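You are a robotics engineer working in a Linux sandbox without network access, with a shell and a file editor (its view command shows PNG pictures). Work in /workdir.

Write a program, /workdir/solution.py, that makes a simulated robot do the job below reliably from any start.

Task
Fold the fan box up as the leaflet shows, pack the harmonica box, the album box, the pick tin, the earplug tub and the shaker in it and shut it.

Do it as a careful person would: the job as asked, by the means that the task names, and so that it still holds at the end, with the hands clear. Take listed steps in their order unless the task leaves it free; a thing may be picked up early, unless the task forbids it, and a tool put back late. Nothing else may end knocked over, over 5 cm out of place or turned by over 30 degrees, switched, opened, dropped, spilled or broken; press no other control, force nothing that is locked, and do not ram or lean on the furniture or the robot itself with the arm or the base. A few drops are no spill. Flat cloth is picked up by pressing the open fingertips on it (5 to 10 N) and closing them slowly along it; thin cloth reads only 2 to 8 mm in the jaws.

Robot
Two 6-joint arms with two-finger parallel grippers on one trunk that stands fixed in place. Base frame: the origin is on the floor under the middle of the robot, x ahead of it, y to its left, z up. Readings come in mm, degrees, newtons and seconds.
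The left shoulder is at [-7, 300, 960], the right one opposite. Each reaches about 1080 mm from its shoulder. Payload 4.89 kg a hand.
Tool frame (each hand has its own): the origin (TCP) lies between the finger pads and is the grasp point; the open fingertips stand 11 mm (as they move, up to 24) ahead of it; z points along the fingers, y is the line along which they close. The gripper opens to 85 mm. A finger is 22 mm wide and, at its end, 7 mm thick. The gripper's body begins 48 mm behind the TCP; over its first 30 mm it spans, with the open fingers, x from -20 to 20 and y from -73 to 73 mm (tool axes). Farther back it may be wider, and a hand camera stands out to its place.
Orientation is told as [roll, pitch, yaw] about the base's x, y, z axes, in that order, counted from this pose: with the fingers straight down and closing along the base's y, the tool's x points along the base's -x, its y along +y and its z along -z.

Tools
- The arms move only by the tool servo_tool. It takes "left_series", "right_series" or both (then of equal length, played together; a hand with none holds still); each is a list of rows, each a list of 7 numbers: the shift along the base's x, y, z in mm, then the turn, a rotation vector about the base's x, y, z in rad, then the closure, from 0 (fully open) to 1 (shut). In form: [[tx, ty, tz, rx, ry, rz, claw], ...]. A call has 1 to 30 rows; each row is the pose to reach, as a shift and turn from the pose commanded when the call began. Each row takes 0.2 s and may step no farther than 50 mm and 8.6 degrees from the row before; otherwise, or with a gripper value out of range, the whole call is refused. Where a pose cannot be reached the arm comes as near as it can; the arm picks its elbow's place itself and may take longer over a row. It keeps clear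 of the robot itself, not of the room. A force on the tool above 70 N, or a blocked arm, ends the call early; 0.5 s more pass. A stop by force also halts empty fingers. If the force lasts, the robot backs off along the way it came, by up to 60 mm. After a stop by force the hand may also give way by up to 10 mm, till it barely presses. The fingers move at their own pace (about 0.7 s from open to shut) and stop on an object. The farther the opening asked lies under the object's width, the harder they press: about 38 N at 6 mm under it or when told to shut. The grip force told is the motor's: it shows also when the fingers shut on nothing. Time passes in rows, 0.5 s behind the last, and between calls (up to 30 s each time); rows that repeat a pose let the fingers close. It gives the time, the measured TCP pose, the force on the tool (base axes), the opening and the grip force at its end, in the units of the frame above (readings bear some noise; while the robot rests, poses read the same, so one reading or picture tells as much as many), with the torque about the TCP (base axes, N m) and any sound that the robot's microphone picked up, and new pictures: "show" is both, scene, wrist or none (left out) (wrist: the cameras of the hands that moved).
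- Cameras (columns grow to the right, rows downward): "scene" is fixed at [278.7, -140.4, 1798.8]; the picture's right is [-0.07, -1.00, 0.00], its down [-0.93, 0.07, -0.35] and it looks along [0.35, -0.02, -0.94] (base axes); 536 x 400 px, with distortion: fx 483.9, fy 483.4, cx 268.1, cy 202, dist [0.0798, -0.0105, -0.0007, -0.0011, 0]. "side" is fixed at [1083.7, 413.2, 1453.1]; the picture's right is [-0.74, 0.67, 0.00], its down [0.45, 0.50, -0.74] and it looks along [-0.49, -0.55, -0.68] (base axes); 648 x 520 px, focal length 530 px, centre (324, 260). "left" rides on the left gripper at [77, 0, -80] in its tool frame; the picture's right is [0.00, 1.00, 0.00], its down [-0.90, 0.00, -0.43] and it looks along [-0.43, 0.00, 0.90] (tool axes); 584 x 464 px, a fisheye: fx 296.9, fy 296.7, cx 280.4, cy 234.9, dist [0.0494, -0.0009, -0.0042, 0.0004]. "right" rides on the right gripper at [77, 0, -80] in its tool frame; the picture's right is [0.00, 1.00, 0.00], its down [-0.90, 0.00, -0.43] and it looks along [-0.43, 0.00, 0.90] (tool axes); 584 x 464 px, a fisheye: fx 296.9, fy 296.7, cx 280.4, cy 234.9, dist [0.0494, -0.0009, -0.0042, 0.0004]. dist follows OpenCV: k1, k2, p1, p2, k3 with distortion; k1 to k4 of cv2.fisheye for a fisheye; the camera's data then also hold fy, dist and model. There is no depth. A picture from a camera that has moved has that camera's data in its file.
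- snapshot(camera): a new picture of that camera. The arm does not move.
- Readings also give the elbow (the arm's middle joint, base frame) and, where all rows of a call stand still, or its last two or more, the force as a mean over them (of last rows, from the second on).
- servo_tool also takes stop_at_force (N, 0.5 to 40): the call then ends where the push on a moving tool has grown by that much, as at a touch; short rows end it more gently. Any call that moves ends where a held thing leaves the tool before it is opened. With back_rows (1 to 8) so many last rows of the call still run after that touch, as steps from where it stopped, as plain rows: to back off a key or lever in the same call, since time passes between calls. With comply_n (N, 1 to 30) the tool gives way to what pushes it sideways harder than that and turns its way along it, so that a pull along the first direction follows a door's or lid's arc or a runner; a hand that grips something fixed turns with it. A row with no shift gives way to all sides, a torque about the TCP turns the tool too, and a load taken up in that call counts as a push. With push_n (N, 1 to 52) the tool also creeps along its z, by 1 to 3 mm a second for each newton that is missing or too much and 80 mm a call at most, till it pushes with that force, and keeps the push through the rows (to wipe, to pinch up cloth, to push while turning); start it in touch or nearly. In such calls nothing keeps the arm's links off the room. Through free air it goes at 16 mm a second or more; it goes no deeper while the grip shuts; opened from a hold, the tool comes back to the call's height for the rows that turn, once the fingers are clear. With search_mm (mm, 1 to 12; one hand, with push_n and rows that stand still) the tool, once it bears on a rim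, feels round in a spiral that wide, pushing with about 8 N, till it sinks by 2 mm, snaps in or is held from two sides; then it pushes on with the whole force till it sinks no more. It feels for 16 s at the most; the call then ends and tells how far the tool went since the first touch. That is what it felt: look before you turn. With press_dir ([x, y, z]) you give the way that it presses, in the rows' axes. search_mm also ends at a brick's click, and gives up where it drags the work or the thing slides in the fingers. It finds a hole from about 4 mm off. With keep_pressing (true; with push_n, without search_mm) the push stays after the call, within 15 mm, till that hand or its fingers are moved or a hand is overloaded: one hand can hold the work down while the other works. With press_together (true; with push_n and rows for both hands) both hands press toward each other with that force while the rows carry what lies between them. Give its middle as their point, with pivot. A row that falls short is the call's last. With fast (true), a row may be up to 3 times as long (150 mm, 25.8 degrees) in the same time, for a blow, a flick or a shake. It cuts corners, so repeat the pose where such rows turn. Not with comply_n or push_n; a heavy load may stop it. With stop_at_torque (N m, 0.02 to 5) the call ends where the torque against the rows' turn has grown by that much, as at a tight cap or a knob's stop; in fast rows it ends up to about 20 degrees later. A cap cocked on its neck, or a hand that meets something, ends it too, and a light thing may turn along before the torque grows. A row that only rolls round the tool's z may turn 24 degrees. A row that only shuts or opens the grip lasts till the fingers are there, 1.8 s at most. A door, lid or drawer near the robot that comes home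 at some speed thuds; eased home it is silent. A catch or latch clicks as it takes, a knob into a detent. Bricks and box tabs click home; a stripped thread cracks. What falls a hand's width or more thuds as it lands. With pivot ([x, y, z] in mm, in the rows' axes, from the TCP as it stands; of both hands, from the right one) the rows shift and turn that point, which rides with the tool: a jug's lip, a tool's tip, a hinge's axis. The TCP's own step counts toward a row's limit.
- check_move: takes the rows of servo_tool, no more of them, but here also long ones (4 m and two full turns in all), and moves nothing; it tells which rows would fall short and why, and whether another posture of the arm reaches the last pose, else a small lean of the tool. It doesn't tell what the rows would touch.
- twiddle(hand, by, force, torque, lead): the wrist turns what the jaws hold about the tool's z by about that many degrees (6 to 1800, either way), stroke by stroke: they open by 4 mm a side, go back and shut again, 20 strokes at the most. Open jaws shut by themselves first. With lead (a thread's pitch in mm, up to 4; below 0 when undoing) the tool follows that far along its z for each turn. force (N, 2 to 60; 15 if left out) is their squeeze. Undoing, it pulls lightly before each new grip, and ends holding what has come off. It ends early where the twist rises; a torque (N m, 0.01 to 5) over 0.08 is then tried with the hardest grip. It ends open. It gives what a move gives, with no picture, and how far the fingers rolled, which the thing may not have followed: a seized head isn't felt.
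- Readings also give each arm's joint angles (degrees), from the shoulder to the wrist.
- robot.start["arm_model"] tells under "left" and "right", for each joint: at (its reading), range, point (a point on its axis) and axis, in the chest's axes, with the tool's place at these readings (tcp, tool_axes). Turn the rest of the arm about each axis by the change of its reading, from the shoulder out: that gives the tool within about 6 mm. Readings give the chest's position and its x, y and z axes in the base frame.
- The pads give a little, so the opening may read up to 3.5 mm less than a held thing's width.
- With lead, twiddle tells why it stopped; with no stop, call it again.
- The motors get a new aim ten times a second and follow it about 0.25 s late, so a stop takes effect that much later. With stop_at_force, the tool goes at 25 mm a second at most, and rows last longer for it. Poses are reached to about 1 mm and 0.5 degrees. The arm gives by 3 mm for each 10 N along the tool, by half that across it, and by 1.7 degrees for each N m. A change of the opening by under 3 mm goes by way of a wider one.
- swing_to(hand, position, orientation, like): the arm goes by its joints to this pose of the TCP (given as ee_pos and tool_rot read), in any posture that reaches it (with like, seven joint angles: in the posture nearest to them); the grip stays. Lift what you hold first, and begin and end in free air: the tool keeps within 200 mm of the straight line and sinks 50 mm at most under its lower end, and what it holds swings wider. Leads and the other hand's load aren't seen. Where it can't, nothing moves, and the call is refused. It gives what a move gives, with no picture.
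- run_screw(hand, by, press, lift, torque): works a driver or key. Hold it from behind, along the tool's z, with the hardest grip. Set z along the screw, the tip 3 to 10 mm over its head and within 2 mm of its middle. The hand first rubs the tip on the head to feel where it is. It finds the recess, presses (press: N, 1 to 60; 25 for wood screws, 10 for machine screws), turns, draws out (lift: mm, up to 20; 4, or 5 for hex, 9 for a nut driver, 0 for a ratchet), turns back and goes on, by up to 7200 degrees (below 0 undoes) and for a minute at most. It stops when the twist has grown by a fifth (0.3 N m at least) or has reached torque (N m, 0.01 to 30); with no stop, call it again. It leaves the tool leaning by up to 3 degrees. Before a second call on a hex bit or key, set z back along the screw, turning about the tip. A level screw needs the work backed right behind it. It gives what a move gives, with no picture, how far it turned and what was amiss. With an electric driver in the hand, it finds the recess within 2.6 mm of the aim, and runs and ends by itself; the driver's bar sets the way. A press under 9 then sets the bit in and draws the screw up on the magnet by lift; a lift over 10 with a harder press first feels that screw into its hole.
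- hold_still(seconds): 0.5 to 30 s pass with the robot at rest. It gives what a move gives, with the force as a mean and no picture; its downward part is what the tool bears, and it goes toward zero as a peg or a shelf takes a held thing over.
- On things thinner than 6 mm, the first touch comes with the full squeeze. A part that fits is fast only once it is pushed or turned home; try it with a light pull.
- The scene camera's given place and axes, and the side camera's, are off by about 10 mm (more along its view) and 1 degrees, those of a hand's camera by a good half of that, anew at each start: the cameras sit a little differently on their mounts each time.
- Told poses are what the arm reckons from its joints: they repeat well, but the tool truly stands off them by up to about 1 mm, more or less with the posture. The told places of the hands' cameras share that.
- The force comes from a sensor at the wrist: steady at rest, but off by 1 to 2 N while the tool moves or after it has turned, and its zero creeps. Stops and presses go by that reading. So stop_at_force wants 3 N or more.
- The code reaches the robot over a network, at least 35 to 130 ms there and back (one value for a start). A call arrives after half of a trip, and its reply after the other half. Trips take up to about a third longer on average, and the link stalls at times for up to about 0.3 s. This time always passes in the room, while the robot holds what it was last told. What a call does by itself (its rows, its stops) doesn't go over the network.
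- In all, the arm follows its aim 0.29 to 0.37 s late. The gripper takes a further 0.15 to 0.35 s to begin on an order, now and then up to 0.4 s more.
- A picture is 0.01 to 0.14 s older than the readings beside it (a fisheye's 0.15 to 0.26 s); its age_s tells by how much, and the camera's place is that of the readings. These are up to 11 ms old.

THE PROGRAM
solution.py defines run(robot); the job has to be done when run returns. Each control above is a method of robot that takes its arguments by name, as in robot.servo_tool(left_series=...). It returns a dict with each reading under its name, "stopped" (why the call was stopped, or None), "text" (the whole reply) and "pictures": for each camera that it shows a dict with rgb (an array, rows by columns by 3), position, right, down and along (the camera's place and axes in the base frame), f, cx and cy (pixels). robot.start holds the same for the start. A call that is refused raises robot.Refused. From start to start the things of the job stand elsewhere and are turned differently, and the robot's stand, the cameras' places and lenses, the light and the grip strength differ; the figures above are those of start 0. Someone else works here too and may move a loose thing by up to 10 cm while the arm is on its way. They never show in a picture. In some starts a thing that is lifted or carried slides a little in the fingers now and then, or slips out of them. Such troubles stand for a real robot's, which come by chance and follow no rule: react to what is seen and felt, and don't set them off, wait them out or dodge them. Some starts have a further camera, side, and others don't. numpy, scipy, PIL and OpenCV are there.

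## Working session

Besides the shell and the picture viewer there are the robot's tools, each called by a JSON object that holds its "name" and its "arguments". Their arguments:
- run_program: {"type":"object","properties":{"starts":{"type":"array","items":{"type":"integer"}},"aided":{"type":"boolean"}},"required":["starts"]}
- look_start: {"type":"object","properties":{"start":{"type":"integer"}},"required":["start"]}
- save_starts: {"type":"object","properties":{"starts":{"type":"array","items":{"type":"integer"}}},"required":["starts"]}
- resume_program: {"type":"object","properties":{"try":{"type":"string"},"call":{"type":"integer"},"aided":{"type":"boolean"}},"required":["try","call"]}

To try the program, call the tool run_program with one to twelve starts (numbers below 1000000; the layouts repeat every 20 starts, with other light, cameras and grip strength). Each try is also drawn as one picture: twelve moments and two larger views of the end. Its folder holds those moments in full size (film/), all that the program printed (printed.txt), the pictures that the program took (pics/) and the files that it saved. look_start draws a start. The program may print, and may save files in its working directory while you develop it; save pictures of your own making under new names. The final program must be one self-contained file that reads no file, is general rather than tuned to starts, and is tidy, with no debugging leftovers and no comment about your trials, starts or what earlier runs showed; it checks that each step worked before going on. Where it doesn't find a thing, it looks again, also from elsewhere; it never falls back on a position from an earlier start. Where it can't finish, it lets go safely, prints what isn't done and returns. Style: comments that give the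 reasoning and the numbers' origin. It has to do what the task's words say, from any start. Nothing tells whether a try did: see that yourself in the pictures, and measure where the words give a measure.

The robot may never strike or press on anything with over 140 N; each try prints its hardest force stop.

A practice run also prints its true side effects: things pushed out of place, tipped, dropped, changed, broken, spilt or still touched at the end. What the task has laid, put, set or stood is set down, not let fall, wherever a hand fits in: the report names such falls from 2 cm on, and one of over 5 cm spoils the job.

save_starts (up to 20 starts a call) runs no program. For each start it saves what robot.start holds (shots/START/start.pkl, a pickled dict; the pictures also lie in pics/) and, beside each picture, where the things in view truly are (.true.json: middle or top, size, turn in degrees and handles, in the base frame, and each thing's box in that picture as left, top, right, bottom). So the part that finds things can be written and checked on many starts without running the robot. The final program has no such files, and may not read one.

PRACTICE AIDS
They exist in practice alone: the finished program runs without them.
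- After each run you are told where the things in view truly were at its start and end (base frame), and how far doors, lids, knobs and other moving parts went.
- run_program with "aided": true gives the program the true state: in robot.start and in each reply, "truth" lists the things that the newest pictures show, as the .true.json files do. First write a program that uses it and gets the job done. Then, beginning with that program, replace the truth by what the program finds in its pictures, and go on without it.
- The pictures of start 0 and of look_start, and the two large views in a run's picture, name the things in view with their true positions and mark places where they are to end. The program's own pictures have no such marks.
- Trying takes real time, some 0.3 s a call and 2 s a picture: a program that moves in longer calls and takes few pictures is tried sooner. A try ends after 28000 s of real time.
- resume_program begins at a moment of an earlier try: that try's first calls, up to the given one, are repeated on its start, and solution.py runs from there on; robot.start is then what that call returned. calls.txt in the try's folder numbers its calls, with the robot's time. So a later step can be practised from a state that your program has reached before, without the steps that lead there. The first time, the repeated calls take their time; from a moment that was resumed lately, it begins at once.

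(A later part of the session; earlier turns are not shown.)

```bash
cd /workdir && ls && tail -40 runs/042_start532/log.txt | cut -c1-400; cat runs/042_start532/printed.txt
```

```text
__pycache__
bright.py
build
cam.py
dev.py
ds.py
ed.py
ev.py
exp
fp.py
gain.py
jumps.py
lg
lib0.py
lid.py
ll
main.py
marg.py
mk
mkres
off.py
pics
pk.py
pv.py
res
runs
shots
sm
solution.py
src
start0
t1.py
t10.py
t11.py
t12.py
t2.py
t3.py
t4.py
t5.py
t6.py
t7.py
t8.py
t9.py
tabs.py
tr.py
view
vw
why.py
STEP survey 0
3 t=5 survey:764 L[ -5.9 110.2 189.8] g0 F[ 0.7 -0.1  0. ] R[  47.4 -326.6  200.2] g0 F[0.5 0.1 0.4] |  box[789, -48, 741] -8
6 t=9 survey:764 L[-36.9 257.2 130.4] g0 F[-0.8 -0.4 -1.5] R[  21.4 -148.7  130.3] g0 F[-1.6 -0.8 -0.9] |  box[789, -48, 741] -8
9 t=13 survey:764 L[-24.3 167.9 110.4] g0 F[-0.2  0.  -1.1] R[ 40.1 -64.6 120.1] g0 F[ 0.1 -0.2  0.2] |  box[789, -48, 741] -8
12 t=15 survey:764 L[-19.9  67.9 120.5] g0 F[0.5 0.4 0.1] R[ 14.1 -99.2  99.8] g0 F[ 0.3  0.9 -0. ] |  box[789, -48, 741] -8
   THINGS 5 survey:772  har[0.8 0.7] sha[0.8 0.2] ear[0.8 0.7] alb[0.8 0.2] pic[ 0.8 -0.8]
STEP fold_sides 14
15 t=20 hold_down:850 R[ 9.7 -9.9 14.4] g0 F[0.5 0.2 0. ] |  box[789, -48, 741] -8
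16 t=22 hold_down:854 R[ 9.8 -9.9  3.3] g0 F[-6.7 -2.  26.4] |  box[789, -48, 741] -8
17 t=24 hold_down:858 R[ 9.9 -9.8  3.3] g0 F[-10.7  -2.5  39.3] |  box[789, -48, 741] -8
18 t=26 hold_down:859 L[ 35.   69.6 120.2] g0 F[0.3 0.  0. ] R[10.  -9.8  3.3] g0 F[-10.5  -2.4  39.7] |  box[789, -48, 741] -8
   TRACK 19 hold_down:859 True 243/0.99 243/0.99 err [0.4 0.  0.3 0.2]
20 t=29 lift_edge:893 L[-86.5   9.9   9.4] g0 F[ 0.1 -0.2  0.1] R[ 9.7 -9.6  3.3] g0 F[-9.8 -2.1 39.8] |  box[789, -48, 741] -8
21 t=30 lift_edge:894 L[-86.2  10.4   2.1] g0 F[0.1 1.4 3.9] R[ 9.8 -9.6  3.3] g0 F[-9.2 -2.2 39.3] |  box[789, -48, 741] -8
22 t=33 lift_edge:898 L[-156.5    9.8    0.4] g0 F[0.3 0.  0.2] R[ 9.9 -9.6  3.3] g0 F[-8.9 -2.1 39.3] |  box[789, -48, 741] -8
   ! 23 ['stops so far: 1, the hardest at 70 N', 'stopped in row 6 (right hand): the force on the tool passed its limit at 70 N (the readings are from after the stop); the commanded pose is now the measured one']
23 t=34 lift_edge:903 L[-148.1   10.1   -0.6] g0 F[-17.1   2.    3.3] R[12.1 -9.8  5. ] g2 F[ 1.8 -3.3 38.8] |  box[793, -49, 741] -9
TROUBLE Trouble('a move was stopped in row 6 (right hand): the force on the tool passed its limit at 70 N (the readings are from after the stop); the commanded pose is now the measured one')
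   ! 24 ['stops so far: 1, the hardest at 70 N']
24 t=38 let_go:1456 L[-148.4   10.1   -0.6] g15 F[0.1 0.3 0.5] R[ 12.5 -10.3   4.6] g18 F[-0.3 -1.1  4.5] |  box[793, -49, 741] -9
   ! 25 ['stops so far: 1, the hardest at 70 N']
25 t=43 let_go:1457 L[-148.7    9.8  290.6] g15 F[ 0.5 -0.4 -0.7] R[ 12.4  -9.7 287. ] g17 F[ 0.6  0.3 -0.7] |  box[793, -49, 741] -9
real Wed Dec 23 07:52:56 2026 63
Stopped: a move was stopped in row 6 (right hand): the force on the tool passed its limit at 70 N (the readings are from after the stop); the commanded pose is now the measured one. Not done: fold the sides up; fold the ears in; fold the front wall up and roll it over; fold the wings and the flap up; fold the back wall up; pack the five things; shut the lid.
```

```bash
cd /workdir && cat src/4_arms.py src/5_bench.py
```

```text
# ---------------------------------------------------------------------- arms

STIFFNESS = 2.8   # N per mm by which a fingertip is kept from its aim
FINGER = 11.0     # half a finger's width
OPEN = 85.0
ROWS = 30         # the most that one call takes
DOWN = np.diag([-1.0, 1.0, -1.0])
# From the arm's model: where its first, upright axis stands, how far an upright
# tool reaches from there, and how far the fingertips are from the wrist.
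FIRST_AXIS = {LEFT: (60.0, 420.0), RIGHT: (60.0, -420.0)}
REACH, HAND_LENGTH = 895.0, 263.0

Pose = namedtuple("Pose", "place axes gap", defaults=[0])


def tool(yaw=0, lean=(0, 0)):
    """Fingers down, turned by yaw, the wrist leaning toward x and y by so much.

    At yaw 0 the fingers close along y, with the camera on the robot's side.
    """
    return swing((-lean[1], lean[0], 0)) @ turn("z", yaw) @ DOWN


def tip_length(gap):
    """How far the tips stand ahead of the TCP: they swing on 57.5 mm links."""
    return np.sqrt(57.5 ** 2 - (gap / 2 - 5.7) ** 2) - 33


class Arms:
    """Moves the fingertips through poses that are told in `self.frame`."""

    def __init__(self, robot):
        self.robot, self.reply = robot, robot.start
        self.frame = np.eye(4)
        self.clicks = 0
        self.aims = {hand: self.reading(hand) for hand in HANDS}

    def reading(self, hand):
        return Pose(np.array(self.reply[f"{hand}_ee_pos"], float),
                    turn("xyz", self.reply[f"{hand}_tool_rot"]) @ DOWN,
                    min(self.reply[f"{hand}_finger_gap"], OPEN))

    def to_tcp(self, pose):
        axes = self.frame[:3, :3] @ pose.axes
        return Pose(apply(self.frame, pose.place) - axes[:, 2] * tip_length(pose.gap), axes, pose.gap)

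    def to_tip(self, tcp):
        inverse = np.linalg.inv(self.frame)
        return Pose(apply(inverse, tcp.place + tcp.axes[:, 2] * tip_length(tcp.gap)),
                    inverse[:3, :3] @ tcp.axes, tcp.gap)

    def measured(self, hand):
        return self.to_tip(self.reading(hand))

    def aim(self, hand, shift=(0, 0, 0)):
        pose = self.to_tip(self.aims[hand])
        return pose._replace(place=pose.place + shift)

    def raised(self, hand, height):
        return self.aim(hand, (0, 0, max(0, height - self.aim(hand).place[2])))

    def force(self, hand):
        """Its zero shifts by 3 to 4 N as the tool turns, so use differences."""
        told = self.reply.get(f"{hand}_mean force", self.reply[f"{hand}_contact_force"])
        return self.frame[:3, :3].T @ told

    def holds(self, hand):
        return self.reading(hand).gap > self.aims[hand].gap + 1.5

    def take(self, reply):
        self.reply = reply
        self.clicks += reply["text"].count("click")

    def wait(self, seconds):
        self.take(self.robot.hold_still(seconds=seconds))

    def rows(self, ways, step):
        """Poses along these ways of the TCP, at most `step` mm and 7.5 degrees apart."""
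        rows = {hand: [self.aims[hand]] for hand in ways}
        for leg in range(max(map(len, ways.values()))):
            legs = {}
            for hand, way in ways.items():
                start, end = rows[hand][-1], way[min(leg, len(way) - 1)]
                legs[hand] = start, end, Rotation.from_matrix(end.axes @ start.axes.T).as_rotvec(degrees=True)
            count = 1 + int(max(max(np.linalg.norm(end.place - start.place) / step, np.linalg.norm(twist) / 7.5)
                                for start, end, twist in legs.values()))
            for hand, (start, end, twist) in legs.items():
                rows[hand] += [Pose(start.place + (end.place - start.place) * share,
                                    swing(twist * share) @ start.axes,
                                    start.gap + (end.gap - start.gap) * share)
                               for share in np.arange(1, count + 1) / count]
        return {hand: poses[1:] for hand, poses in rows.items()}

    def encode(self, hand, pose):
        aim = self.aims[hand]
        twist = Rotation.from_matrix(pose.axes @ aim.axes.T).as_rotvec()
        return np.r_[pose.place - aim.place, twist, np.clip(1 - pose.gap / OPEN, 0, 1)].tolist()

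    def move(self, ways, step=35, rest=1, carrying=False, **options):
        """Move each hand through its list of poses; tell if it got to the end.

        It doesn't at a touch that `stop_at_force` asked for, or where a carried
        thing slips out. Card that yields between the fingers is also reported as
        a thing leaving the tool; then the move is taken up again, and the other
        hand is given back the press that every stop takes from it.
        """
        rows = self.rows({hand: [self.to_tcp(pose) for pose in way] for hand, way in ways.items()}, step)
        rows = {hand: poses + poses[-1:] * rest for hand, poses in rows.items()}
        stops = 0
        while any(rows.values()):
            series = {f"{hand}_series": [self.encode(hand, pose) for pose in poses[:ROWS]]
                      for hand, poses in rows.items()}
            self.take(self.robot.servo_tool(**series, **options))
            if "out of reach" in self.reply["text"]:  # that ends the call too
                self.aims.update({hand: self.reading(hand)._replace(gap=rows[hand][-1].gap) for hand in ways})
                if any(np.linalg.norm(self.aims[hand].place - rows[hand][-1].place) > 10 for hand in ways):
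                    raise Trouble("a pose is out of the arm's reach")
                break
            stop = self.reply["stopped"]
            if not stop:
                self.aims.update({hand: poses[:ROWS][-1] for hand, poses in rows.items()})
                rows = {hand: poses[ROWS:] for hand, poses in rows.items()}
                continue
            row = re.search(r"in row (\d+)", stop)
            done, stops = int(row[1]) if row else 1, stops + 1
            for hand in HANDS:
                poses = rows.get(hand, [self.aims[hand]])
                rows[hand] = poses[done:] or poses[-1:]
                self.aims[hand] = self.reading(hand)._replace(gap=rows[hand][0].gap)
            if "as was asked" in stop:
                return False
            if "left the tool" not in stop or stops > 10:
                raise Trouble(f"a move was {stop}")
            if carrying and not any(map(self.holds, ways)):
                return False
            rows = self.rows(rows, step)
        return True

    def go(self, hand, *poses, **options):
        return self.move({hand: poses}, **options)

    def grip(self, hand, gap):
        """Open or close the fingers with their tips kept in place; gives the gap."""
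        self.go(hand, self.aim(hand)._replace(gap=gap), rest=4)
        return self.measured(hand).gap

    def view(self, hand):
        return View(hand, self.robot.snapshot(camera=hand)["pictures"][hand])


# ------------------------------------------------------- looking at the bench

TRIES = 3
CLEAR = 75.0  # a fingertip this high passes over the 51 mm walls

# A hand camera sits about 6 mm and 0.7 degrees off its told place.
MOUNT_SPREADS = {(hand, axis): 6.0 if axis < 3 else 0.7 for hand in HANDS for axis in range(6)}
# A hand that holds the card down leans to its own side, to leave the other room.
HOLDING = {LEFT: tool(lean=(0, 35)), RIGHT: tool(lean=(0, -35))}


class Bench:
    """The arms, and what their cameras have found out about box and things."""

    def __init__(self, robot):
        self.arms = Arms(robot)
        self.edge = None  # base-frame x of the table's near edge
        self.end = None   # base-frame y of its right end
        self.spots = {}   # each thing's frame where it was last seen
        # Until the blank is found, its frame is the middle of the arms' reach.
        self.adopt({"x": 650.0, "y": 0.0, "z": TABLE_Z, "yaw": 0.0})

    def adopt(self, state):
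        self.state = state
        self.arms.frame = box_frame(state)

    def from_base(self, x, y, height, axes, gap=0):
        """The box-frame pose of a place over the table told in the base frame."""
        inverse = np.linalg.inv(self.arms.frame)
        return Pose(apply(inverse, (x, y, self.state["z"] + height)), inverse[:3, :3] @ axes, gap)

    def off_wall(self, pose):
        """The right hand's pose, leaning as far as keeps the forearm off the wall.

        The forearm ends 127 mm right of the wrist and 100 mm behind it. With its
        thickness it has to stay 55 mm inside the table's end, where the wall is.
        """
        tip = apply(self.arms.frame, pose.place)
        for lean in range(40):
            wrist = tip[:2] + (0, polar(HAND_LENGTH, lean)[1])
            x, y = wrist - FIRST_AXIS[RIGHT]
            heading = np.arctan2(y, x) - np.arcsin(127 / np.hypot(x, y))
            if wrist[1] - 127 * np.cos(heading) - 100 * np.sin(heading) > self.end + 55:
                break
        return pose._replace(axes=turn("x", -lean) @ pose.axes)

    def find_blank(self):
        """Find the flat blank roughly, from where the hands are or from higher up."""
        arms, start = self.arms, self.state
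        for x in (None, 480, 720):
            if x:
                arms.move({LEFT: [self.from_base(x, 150, 330, tool())],
                           RIGHT: [self.from_base(x, -200, 330, tool())]}, rest=2)
            views = [arms.view(hand) for hand in HANDS]
            fit = fit_outline(views, search_box(views, start, 260, 55),
                              {"x": 20, "y": 20, "yaw": 5, **MOUNT_SPREADS}, (16, 12, 6, 3))
            if fit.count > 120 and fit.share > 0.75:
                self.adopt({key: fit.state[key] for key in PLACE_KEYS})
                return
        raise Trouble("the flat fan box is not to be seen")

    def survey(self):
        """Measure the blank, the table and both cameras' mounts together.

        Views with the hand turned and tilted tell the mount's error from the
        blank's place. They only agree if nobody moved the blank meanwhile.
        """
        stations = (((10, 110, 190, tool()), (0, -330, 200, tool())),
                    ((0, 260, 130, tool(-90)), (0, -150, 130, tool(90))),
                    ((0, 170, 110, HOLDING[LEFT]), (30, -70, 120, tool())),
                    ((-10, 70, 120, tool()), (0, -100, 100, HOLDING[RIGHT])))
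        for _ in range(TRIES):
            self.find_blank()
            views = []
            for station in stations:
                self.arms.move({hand: [self.from_base(self.state["x"] + x, self.state["y"] + y, height, axes)]
                                for hand, (x, y, height, axes) in zip(HANDS, station)}, rest=2)
                views += [self.arms.view(hand) for hand in HANDS]
            fit = fit_outline(views, self.state, {"x": 20, "y": 20, "z": 15, "yaw": 5, **MOUNT_SPREADS},
                              (24, 12, 6, 3, 3))
            if fit.count > 700 and fit.share > 0.85:
                self.adopt(fit.state)
                self.edge, self.end = table_corner(views, self.state)
                self.note_things(views[1], THINGS)
                return
        raise Trouble("the views of the flat box do not agree")

    def track(self, view):
        """Measure the box's place anew in this view; tell if that worked.

        A fit near the known place competes with one after a wider search, since
        someone may have moved the box by 10 cm.
        """
        spreads = {"x": 8, "y": 8, "yaw": 3, **{name: 5 for name in PANELS if self.state.get(name)}}
        fit = fit_outline([view], self.state, spreads)
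        rival = fit_outline([view], search_box([view], self.state, 130, 30), spreads)
        if rival.count * rival.share > 1.15 * fit.count * fit.share:
            fit = rival
        if fit.count < 35 or fit.share < 0.6:
            return False
        self.adopt({**self.state, **{key: fit.state[key] for key in PLACE_KEYS}})
        return True

    def look(self, hand, *poses):
        """Go through the poses, measure the box from there and give the view."""
        for _ in range(TRIES):
            if poses:
                self.arms.go(hand, *poses, rest=2)
            view = self.arms.view(hand)
            if self.track(view):
                return view
            poses = [self.arms.aim(hand, (-15, 0, 60))]
        raise Trouble("the fan box is out of sight or out of shape")

    def angle(self, view, name, lowest=0, highest=120):
        self.state[name] = fold_angle(view, self.state, name, lowest, highest)
        return self.state[name]

    def note_things(self, view, things, askew=False):
        """Note where those of the things lie that the view shows, and list them."""
        y = view.eye(self.state)[1]
        # The leaflet stands from 320 mm behind the edge on.
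        area = self.edge, self.edge + 325, max(y - 420, self.end), y + 420
        found = {thing: find_thing(view, self.state, thing, area, askew) for thing in things}
        found = {thing: spot for thing, spot in found.items() if spot is not None}
        self.spots.update(found)
        return list(found)

    def seek(self, things):
        """Look over the table with the right hand till all these things are seen."""
        missing = list(things)
        middle = np.mean([spot[1, 3] for thing, spot in self.spots.items() if thing in things]
                         or self.state["y"] - 350)
        # 200 mm up the camera takes in the table's depth.
        stations = ((140, middle, 0), (210, middle + 60, 0), (90, middle, -45),
                    (150, self.state["y"] - 100, 0), (150, self.end + 180, 0))
        for askew in (False, True):
            for x, y, yaw in stations:
                y = min(y, self.state["y"])  # short of the raised lid
                self.arms.go(RIGHT, self.arms.raised(RIGHT, 90),
                             self.off_wall(self.from_base(self.edge + x, y, 200, tool(yaw))), rest=2)
                seen = self.note_things(self.arms.view(RIGHT), missing, askew)
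                missing = [thing for thing in missing if thing not in seen]
                if not missing:
                    return
        raise Trouble(f"the {missing[0].name} is not to be seen")

    def things_end(self):
        """The base-frame y up to which the things lie on the table."""
        return max(apply(spot, footprint(thing))[:, 1].max() for thing, spot in self.spots.items())
```

```bash
cd /workdir && cat src/6_fold.py
```

```text
# ------------------------------------------------------------------- folding
# A crease springs back to about 0.58 of the angle it was bent to, less 8
# degrees. So whatever has to stay upright is bent over to 160 degrees or more.

def hold_down(bench, hand, x, y, *way, force=40):
    """Pin the card to the table, and look at it with the other hand from the way's end."""
    arms, axes = bench.arms, HOLDING[hand]
    for _ in range(TRIES):
        start = arms.raised(hand, 14)
        arms.go(hand, start, Pose((x, y, start.place[2]), axes), Pose((x, y, 14), axes), step=25)
        free = arms.force(hand)[2]
        # The leaning tips touch at a height of 4. An arm is softer the farther
        # it reaches, so the force that is still missing is added afterward.
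        arms.go(hand, Pose((x, y, 4 - force / STIFFNESS), axes), step=5, rest=2)
        missing = force - (arms.force(hand)[2] - free)
        if missing > 0.7 * force:
            raise Trouble("the holding hand does not feel the card")
        arms.go(hand, arms.aim(hand, (0, 0, -missing / 2.2)), step=5)
        bench.look(OTHER[hand], *way)
        if np.linalg.norm(arms.aim(hand).place[:2] - (x, y)) < 15:
            return
        arms.go(hand, arms.raised(hand, CLEAR))
    raise Trouble("the box does not stay under the holding hand")


class Hinge:
    """Poses of a shut, upright finger whose side face works on a panel.

    The side is flat; the finger's back is rounded and rides up on card.
    """

    def __init__(self, name, length, y=0):
        self.name, self.length = name, length
        self.outward = PANELS[name].outward
        self.origin = PANELS[name].crease * (1, 1, 0) + (0, y, 0)
        self.axes = tool(-90 * self.outward[1])

    def at(self, out, height):
        return Pose(self.origin + self.outward * (out + FINGER) + (0, 0, height), self.axes)

    def arc(self, radius, angles, above=CARD / 2):
        return [self.at(*polar(radius, angle) + (0, above)) for angle in angles]


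def lift_edge(bench, hand, hinge, viewpoint, force=24):
    """Break a flat panel's crease, so that its edge stands off the table.

    No finger gets under flat card. Pressed against the cut edge, though, it
    takes the edge up by friction; the other hand pins the blank against that.
    """
    arms, holder, outside = bench.arms, OTHER[hand], hinge.length + 6
    # The edge is only 2.8 mm high, so the table's height is felt on the card.
    arms.go(hand, hinge.at(-16, 60), hinge.at(-16, 9), rest=0)
    arms.go(hand, hinge.at(-16, -0.5), step=4, rest=2)
    hinge.origin[2] = arms.measured(hand).place[2] - 2.5
    for _ in range(TRIES + 1):
        start = arms.raised(hand, 12)
        arms.go(hand, start, hinge.at(outside, start.place[2]), hinge.at(outside, 0.7), step=15, rest=2)
        free = arms.force(hand)
        radius = hinge.length - force / STIFFNESS
        # The holder leans into the push, or the blank would creep away with it.
        brace = hinge.outward * force / 8
        arms.move({hand: [hinge.at(radius, 0.7)], holder: [arms.aim(holder, brace)]}, step=4, rest=2)
        radius -= np.clip((force - (arms.force(hand) - free) @ hinge.outward) / STIFFNESS, -3, 4)
        arms.go(hand, *hinge.arc(radius, np.linspace(0, 49, 8), 0.9), step=5)
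        still_on_edge = np.linalg.norm(arms.force(hand) - free) > 5
        height = 0.75 * radius + 7
        arms.move({hand: [hinge.at(0.9 * hinge.length, height), hinge.at(outside + 3, height),
                          hinge.at(outside + 3, CLEAR)], holder: [arms.aim(holder, -brace)]}, step=12, rest=0)
        bench.state[hinge.name] = 12 * still_on_edge
        bench.look(hand, viewpoint)
        if still_on_edge:
            return
        force += 2
    raise Trouble("the card's edge does not come up")


def fold_up(bench, hinge, bend, seconds, viewpoint, least):
    """Sweep a panel up with the left hand, on along `bend`, and hold it there.

    It is done when the panel, seen from the viewpoint, stays at `least` degrees.
    """
    arms, scale = bench.arms, hinge.length / 48
    rise = [hinge.at(hinge.length + 9, 3), hinge.at(42 * scale, 3),
            hinge.at(31 * scale, 16 * scale), hinge.at(15 * scale, 28 * scale)]
    for _ in range(TRIES):
        if bench.state.get(hinge.name, 0) < 10:
            lift_edge(bench, LEFT, hinge, viewpoint)
        arms.go(LEFT, hinge.at(hinge.length + 9, CLEAR), hinge.at(hinge.length + 9, 20), rest=0)
        arms.go(LEFT, *rise, *bend, step=9)
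        if seconds:
            arms.wait(seconds)
        arms.go(LEFT, *bend[::-1], hinge.at(20, 42), hinge.at(22, CLEAR), step=15, rest=0)
        bench.state[hinge.name] = least + 10
        if bench.angle(bench.look(LEFT, viewpoint), hinge.name) >= least:
            return
    raise Trouble("a panel does not stay up")


def fold_side(bench, x):
    viewpoint = Pose((75 + 40 * x, 70, 120), tool())
    hold_down(bench, RIGHT, -10 * x, -10, viewpoint)
    hinge = Hinge(("side", x), SIDE_HEIGHT, 10)
    # From 135 degrees on the ears drag on the blank; they give way and are left
    # bent back by 35. The last pose lies 8 mm inside the side, to press it on.
    bend = [hinge.at(*place) for place in ((0, 34), (-15, 33), (-26, 26), (-35.5, 12))]
    bench.state.update({("ear", x, y): -35 for y in (FRONT, BACK)})
    fold_up(bench, hinge, bend, 8, viewpoint, 80)


def slide_box(bench, hand, handle, viewpoint, x, y):
    """Pinch a standing wall and slide the box to (x, y), square to the table."""
    arms = bench.arms
    wide = handle._replace(gap=40)
    above = wide._replace(place=np.add(handle.place, (0, 0, 60)))
    for _ in range(TRIES + 1):
        bench.look(hand, viewpoint)
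        state = bench.state
        if np.hypot(state["x"] - x, state["y"] - y) < 10 and abs(state["yaw"]) < 4:
            return
        arms.go(hand, above, wide, rest=0)
        if arms.grip(hand, 0) > 1:
            # Straight away from the things first, and only then the turn.
            for change in ({"y": max(y, state["y"])}, {"x": x, "y": y, "yaw": 0.0}):
                bench.adopt({**bench.state, **change})
                if not arms.go(hand, handle, step=12, carrying=True):
                    short = arms.frame[:3, :3] @ (arms.measured(hand).place - handle.place)
                    bench.adopt({**bench.state, "x": bench.state["x"] + short[0], "y": bench.state["y"] + short[1]})
                    break
        arms.grip(hand, wide.gap)
        arms.go(hand, arms.raised(hand, CLEAR), rest=0)
    raise Trouble("the box does not follow the hand")


def fold_sides(bench):
    """Leaflet, step 2. The first side then serves as a handle.

    By it the blank goes where there is room to work: 50 mm clear of the things,
    away from the leaflet, and with its far edge in the left arm's reach.
    """
    arms, state = bench.arms, bench.state
    fold_side(bench, NEAR)
    bench.seek(THINGS)
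    x = bench.edge + np.clip(710 - bench.edge, 95, 110)
    in_reach = FIRST_AXIS[LEFT][1] - np.sqrt(max(REACH ** 2 - (x + 160 - FIRST_AXIS[LEFT][0]) ** 2, 0))
    y = max(bench.things_end() + 250, in_reach, state["y"])
    slide_box(bench, LEFT, Pose((-SIDE_X - 0.5, 20, 18), tool(-90)), Pose((-10, 60, 120), tool(-45)), x, y)
    arms.move({LEFT: [Pose((60, 80, 120), tool())], RIGHT: [Pose((0, -100, 100), HOLDING[RIGHT])]})
    fold_side(bench, FAR)


def fold_ear(bench, hand, x, y):
    """Sweep an ear inward, then press it against its side between the fingers."""
    def pad(inward, beyond, gap, height=26):
        """The inner pad stands so far inside the side and beyond the ear's crease."""
        return Pose((x * (SIDE_X + 1 - inward + gap / 2), y * (EAR_Y + beyond), height), tool(-90 * y), gap)

    arms = bench.arms
    arms.go(hand, pad(-48, 36, 0, CLEAR), pad(-48, 36, 0), step=30, rest=0)
    arms.go(hand, pad(0, 42, 0), pad(20, 30, 0), pad(20, 45, 0), *[pad(20, 45, 70)] * 3,
            pad(22, 25, 70), pad(25, 5, 70), pad(22, -15, 70), pad(18, -28, 70), step=11)
    # A gap of 16 mm, 43 mm from the crease, bends it to 164 degrees.
    arms.go(hand, pad(16, -32, 50), pad(16, -32, 35), pad(16, -32, 24), pad(15, -32, 16), step=5, rest=4)
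    arms.go(hand, pad(20, -30, 50), pad(30, -10, 70), pad(30, 10, 70, 30), pad(30, 10, 70, CLEAR), step=15, rest=0)


def fold_ears(bench):
    """Leaflet, step 3. Each hand folds the pair on its side while the other holds."""
    arms = bench.arms
    for hand, y in ((LEFT, BACK), (RIGHT, FRONT)):
        viewpoint = Pose((0, 70 * y, 105), tool(-90 * y))
        if y == FRONT:
            arms.move({RIGHT: [arms.raised(RIGHT, 20), Pose((0, -110, 90), HOLDING[RIGHT]), viewpoint],
                       LEFT: [arms.aim(LEFT), Pose((0, 100, 90), HOLDING[LEFT])]}, rest=2)
            bench.look(RIGHT)
        hold_down(bench, OTHER[hand], 0, -45 * y, force=36)
        waiting = (FAR, NEAR)
        for _ in range(TRIES):
            for x in waiting:
                fold_ear(bench, hand, x, y)
                bench.state.update({("ear", x, y): 92, ("side", x): 85})
            view = bench.look(hand, viewpoint)
            waiting = [x for x in waiting if bench.angle(view, ("ear", x, y), -50) < 75]
            if not waiting:
                break
        else:
            raise Trouble("an ear does not stay in")


def roll_front_wall(bench):
    """Leaflet, steps 4 and 5, while the left hand still pins the floor."""
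    def pad(y, height, lean=0, gap=0):
        return Pose((0, y - gap / 2, height), tool(lean=(0, -lean)), gap)

    arms = bench.arms
    # More than 16 N would buckle the three panels in a row.
    lift_edge(bench, RIGHT, Hinge("wall top", FRONT_END - TOP_Y), Pose((0, -110, 105), tool(90)), 16)
    arms.go(RIGHT, pad(-210, 60, 35), pad(-210, 20, 35), rest=0)
    # The finger leans in under the lifted edge and carries it over the ears.
    arms.go(RIGHT, pad(-210, 5, 35), pad(-196, 5, 35), pad(-188, 22, 35), pad(-175, 40, 35), pad(-158, 58, 35),
            pad(-135, 72, 30), pad(-115, 78, 20), pad(-103, 80, 15), pad(-90, 80, 10), pad(-78, 76, 5),
            pad(-68, 72), step=7, rest=2)
    # Then one finger backs the wall from outside, while the other turns the
    # inner wall down and draws it in.
    for y, height, gap in ((-68, 72, 50), (-60, 52, 50), (-60, 42, 42), (-65, 31, 34), (-75, 22, 24)):
        arms.go(RIGHT, pad(y, height, gap=gap), step=7, rest=2)
    # The tabs may scrape over the floor. So the pinch begins low and rises as it
    # closes: its friction then lifts the inner wall instead of wedging it.
    for low in (18, 13, 10):
        for y, height, gap in ((-79, low, 20), (-84, low + 1, 14), (-90, low + 4, 7), (DOUBLE_WALL_Y, low + 7, 0)):
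            arms.go(RIGHT, pad(y, height, gap=gap), step=7, rest=2)
        if 6.5 < arms.measured(RIGHT).gap < 12:  # three layers of card and their play
            break
        arms.go(RIGHT, pad(-74, low + 7, gap=26), pad(-72, low - 4, gap=28), rest=3)
    else:
        raise Trouble("the inner wall did not roll over")
    seat_tabs(bench)
    bench.state.update(dict.fromkeys(["front wall", "wall top", "inner wall", ("side", NEAR), ("side", FAR),
                                      ("ear", NEAR, FRONT), ("ear", FAR, FRONT)], 90))


def seat_tabs(bench):
    """Press the wall's top down with the left hand till both tabs click home.

    The right hand's pinch brings the tabs over their slots, but also clamps the
    inner wall. So it is eased in steps of 3 mm, the least that the fingers make
    directly: the wall has to slide down before it can spring inward.
    """
    def pinch(x, gap):
        return Pose((x, DOUBLE_WALL_Y, 24), tool(), gap)

    def press(y, height):
        return Pose((-70, y, height), tool(-90, (-25, 0)))

    arms = bench.arms
    arms.go(RIGHT, pinch(0, 17), pinch(0, 17), pinch(60, 17), pinch(60, 11), step=15, rest=3)
    arms.go(LEFT, arms.raised(LEFT, 20), Pose((0, 30, 80), HOLDING[LEFT]), press(-30, 85), press(-92.5, 70),
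            press(-92.5, 60))
    for attempt in range(TRIES + 1):
        arms.grip(RIGHT, 0)
        arms.go(LEFT, press(-92, 31), step=3, rest=2)  # some 43 N on a top 51 mm high
        for gap in np.arange(4 + 0.8 * attempt, 14, 3.2):
            arms.grip(RIGHT, gap)
        # Tabs that came down beside their slots are wedged as long as it presses.
        arms.go(LEFT, press(-92, 60), step=8)
        if arms.clicks >= 2:
            break
    arms.grip(RIGHT, 30)
    arms.move({LEFT: [press(-92, 70), press(0, 100), Pose((-40, 250, 130), tool())],
               RIGHT: [arms.aim(RIGHT), arms.raised(RIGHT, CLEAR)]})
    if arms.clicks < 2:
        raise Trouble("the tabs did not click into their slots")


def fold_wings_and_flap(bench):
    """Leaflet, step 6. The box first comes back, for the right hand to reach the lid."""
    arms = bench.arms
    bench.seek(THINGS)
    y = min(bench.state["y"], max(bench.things_end() + WALL_Y + 65, -30))
    slide_box(bench, RIGHT, Pose((0, DOUBLE_WALL_Y, 22), tool()), Pose((10, -110, 130), tool()), bench.state["x"], y)
    viewpoints = {NEAR: Pose((10, 320, 120), tool()), FAR: Pose((80, 320, 120), tool())}
    arms.move({LEFT: [viewpoints[NEAR]],
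               RIGHT: [arms.aim(RIGHT), Pose((0, 50, 100), HOLDING[RIGHT]), Pose((0, 200, 60), HOLDING[RIGHT])]})
    for x, viewpoint in viewpoints.items():
        hold_down(bench, RIGHT, -10 * x, 235)
        # A wing has to stay upright by itself, or it would land on the side's top.
        hinge = Hinge(("wing", x), WING_DEPTH, 248)
        fold_up(bench, hinge, hinge.arc(30, (90, 110, 130, 150, 161)), 5, viewpoint, 86)
    viewpoint = Pose((0, 310, 105), tool(-90))
    hold_down(bench, RIGHT, 0, 215, viewpoint)
    # Nothing latches the lid: the flap holds it by pressing on the front wall.
    # So it is bent just past upright, which leaves it its spring.
    hinge = Hinge("flap", FLAP_DEPTH)
    fold_up(bench, hinge, hinge.arc(28.5, (90, 105)), 0, viewpoint, 38)


def raise_back_wall(bench):
    """Leaflet, step 7. A push on the lid would bend the wrong crease, so the
    left hand takes the near wing and turns lid and back wall as one piece."""
    def on_wing(angle, gap=0, back=0):
        """The wing is held 4 degrees past upright, since it keeps any bend outward."""
        turned = PANELS["back wall"].fold(angle) @ PANELS["wing", NEAR].fold(4)
        return Pose(apply(turned, (-WING_X, 262 + back, 15 + back)), turned[:3, :3] @ tool(-90, (0, 45)), gap)

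    arms, holding = bench.arms, HOLDING[RIGHT]
    arms.move({RIGHT: [arms.raised(RIGHT, 20), Pose((0, 200, 70), holding), Pose((30, 25, 85), holding)],
               LEFT: [Pose((-40, 340, 110), tool(-90))]}, rest=2)
    bench.look(LEFT)
    hold_down(bench, RIGHT, 30, 25, force=22)
    for _ in range(TRIES):
        angle = bench.state.get("back wall", 0)
        arms.go(LEFT, on_wing(angle, 36, 70), on_wing(angle, 36), rest=0)
        if arms.grip(LEFT, 0) > 1 and arms.go(LEFT, *map(on_wing, np.linspace(angle, 91, 14)), carrying=True):
            arms.wait(6)  # held for a while, a crease keeps some 8 degrees more
            # The lid's weight brings it back to about 37 degrees: it is led there.
            arms.go(LEFT, *map(on_wing, range(84, 40, -7)), carrying=True)
        arms.grip(LEFT, 36)
        bench.state["back wall"] = 37
        away = arms.aim(LEFT, -70 * arms.aim(LEFT).axes[:, 2])
        view = bench.look(LEFT, away, Pose((-70, 230, 250), tool()))
        if bench.angle(view, "back wall", 0, 90) > 24:
            arms.move({RIGHT: [arms.raised(RIGHT, CLEAR), Pose((20, -10, 130), tool())],
                       LEFT: [Pose((-70, 400, 250), tool(-90))]})
            return
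    raise Trouble("the back wall does not stay up")
```

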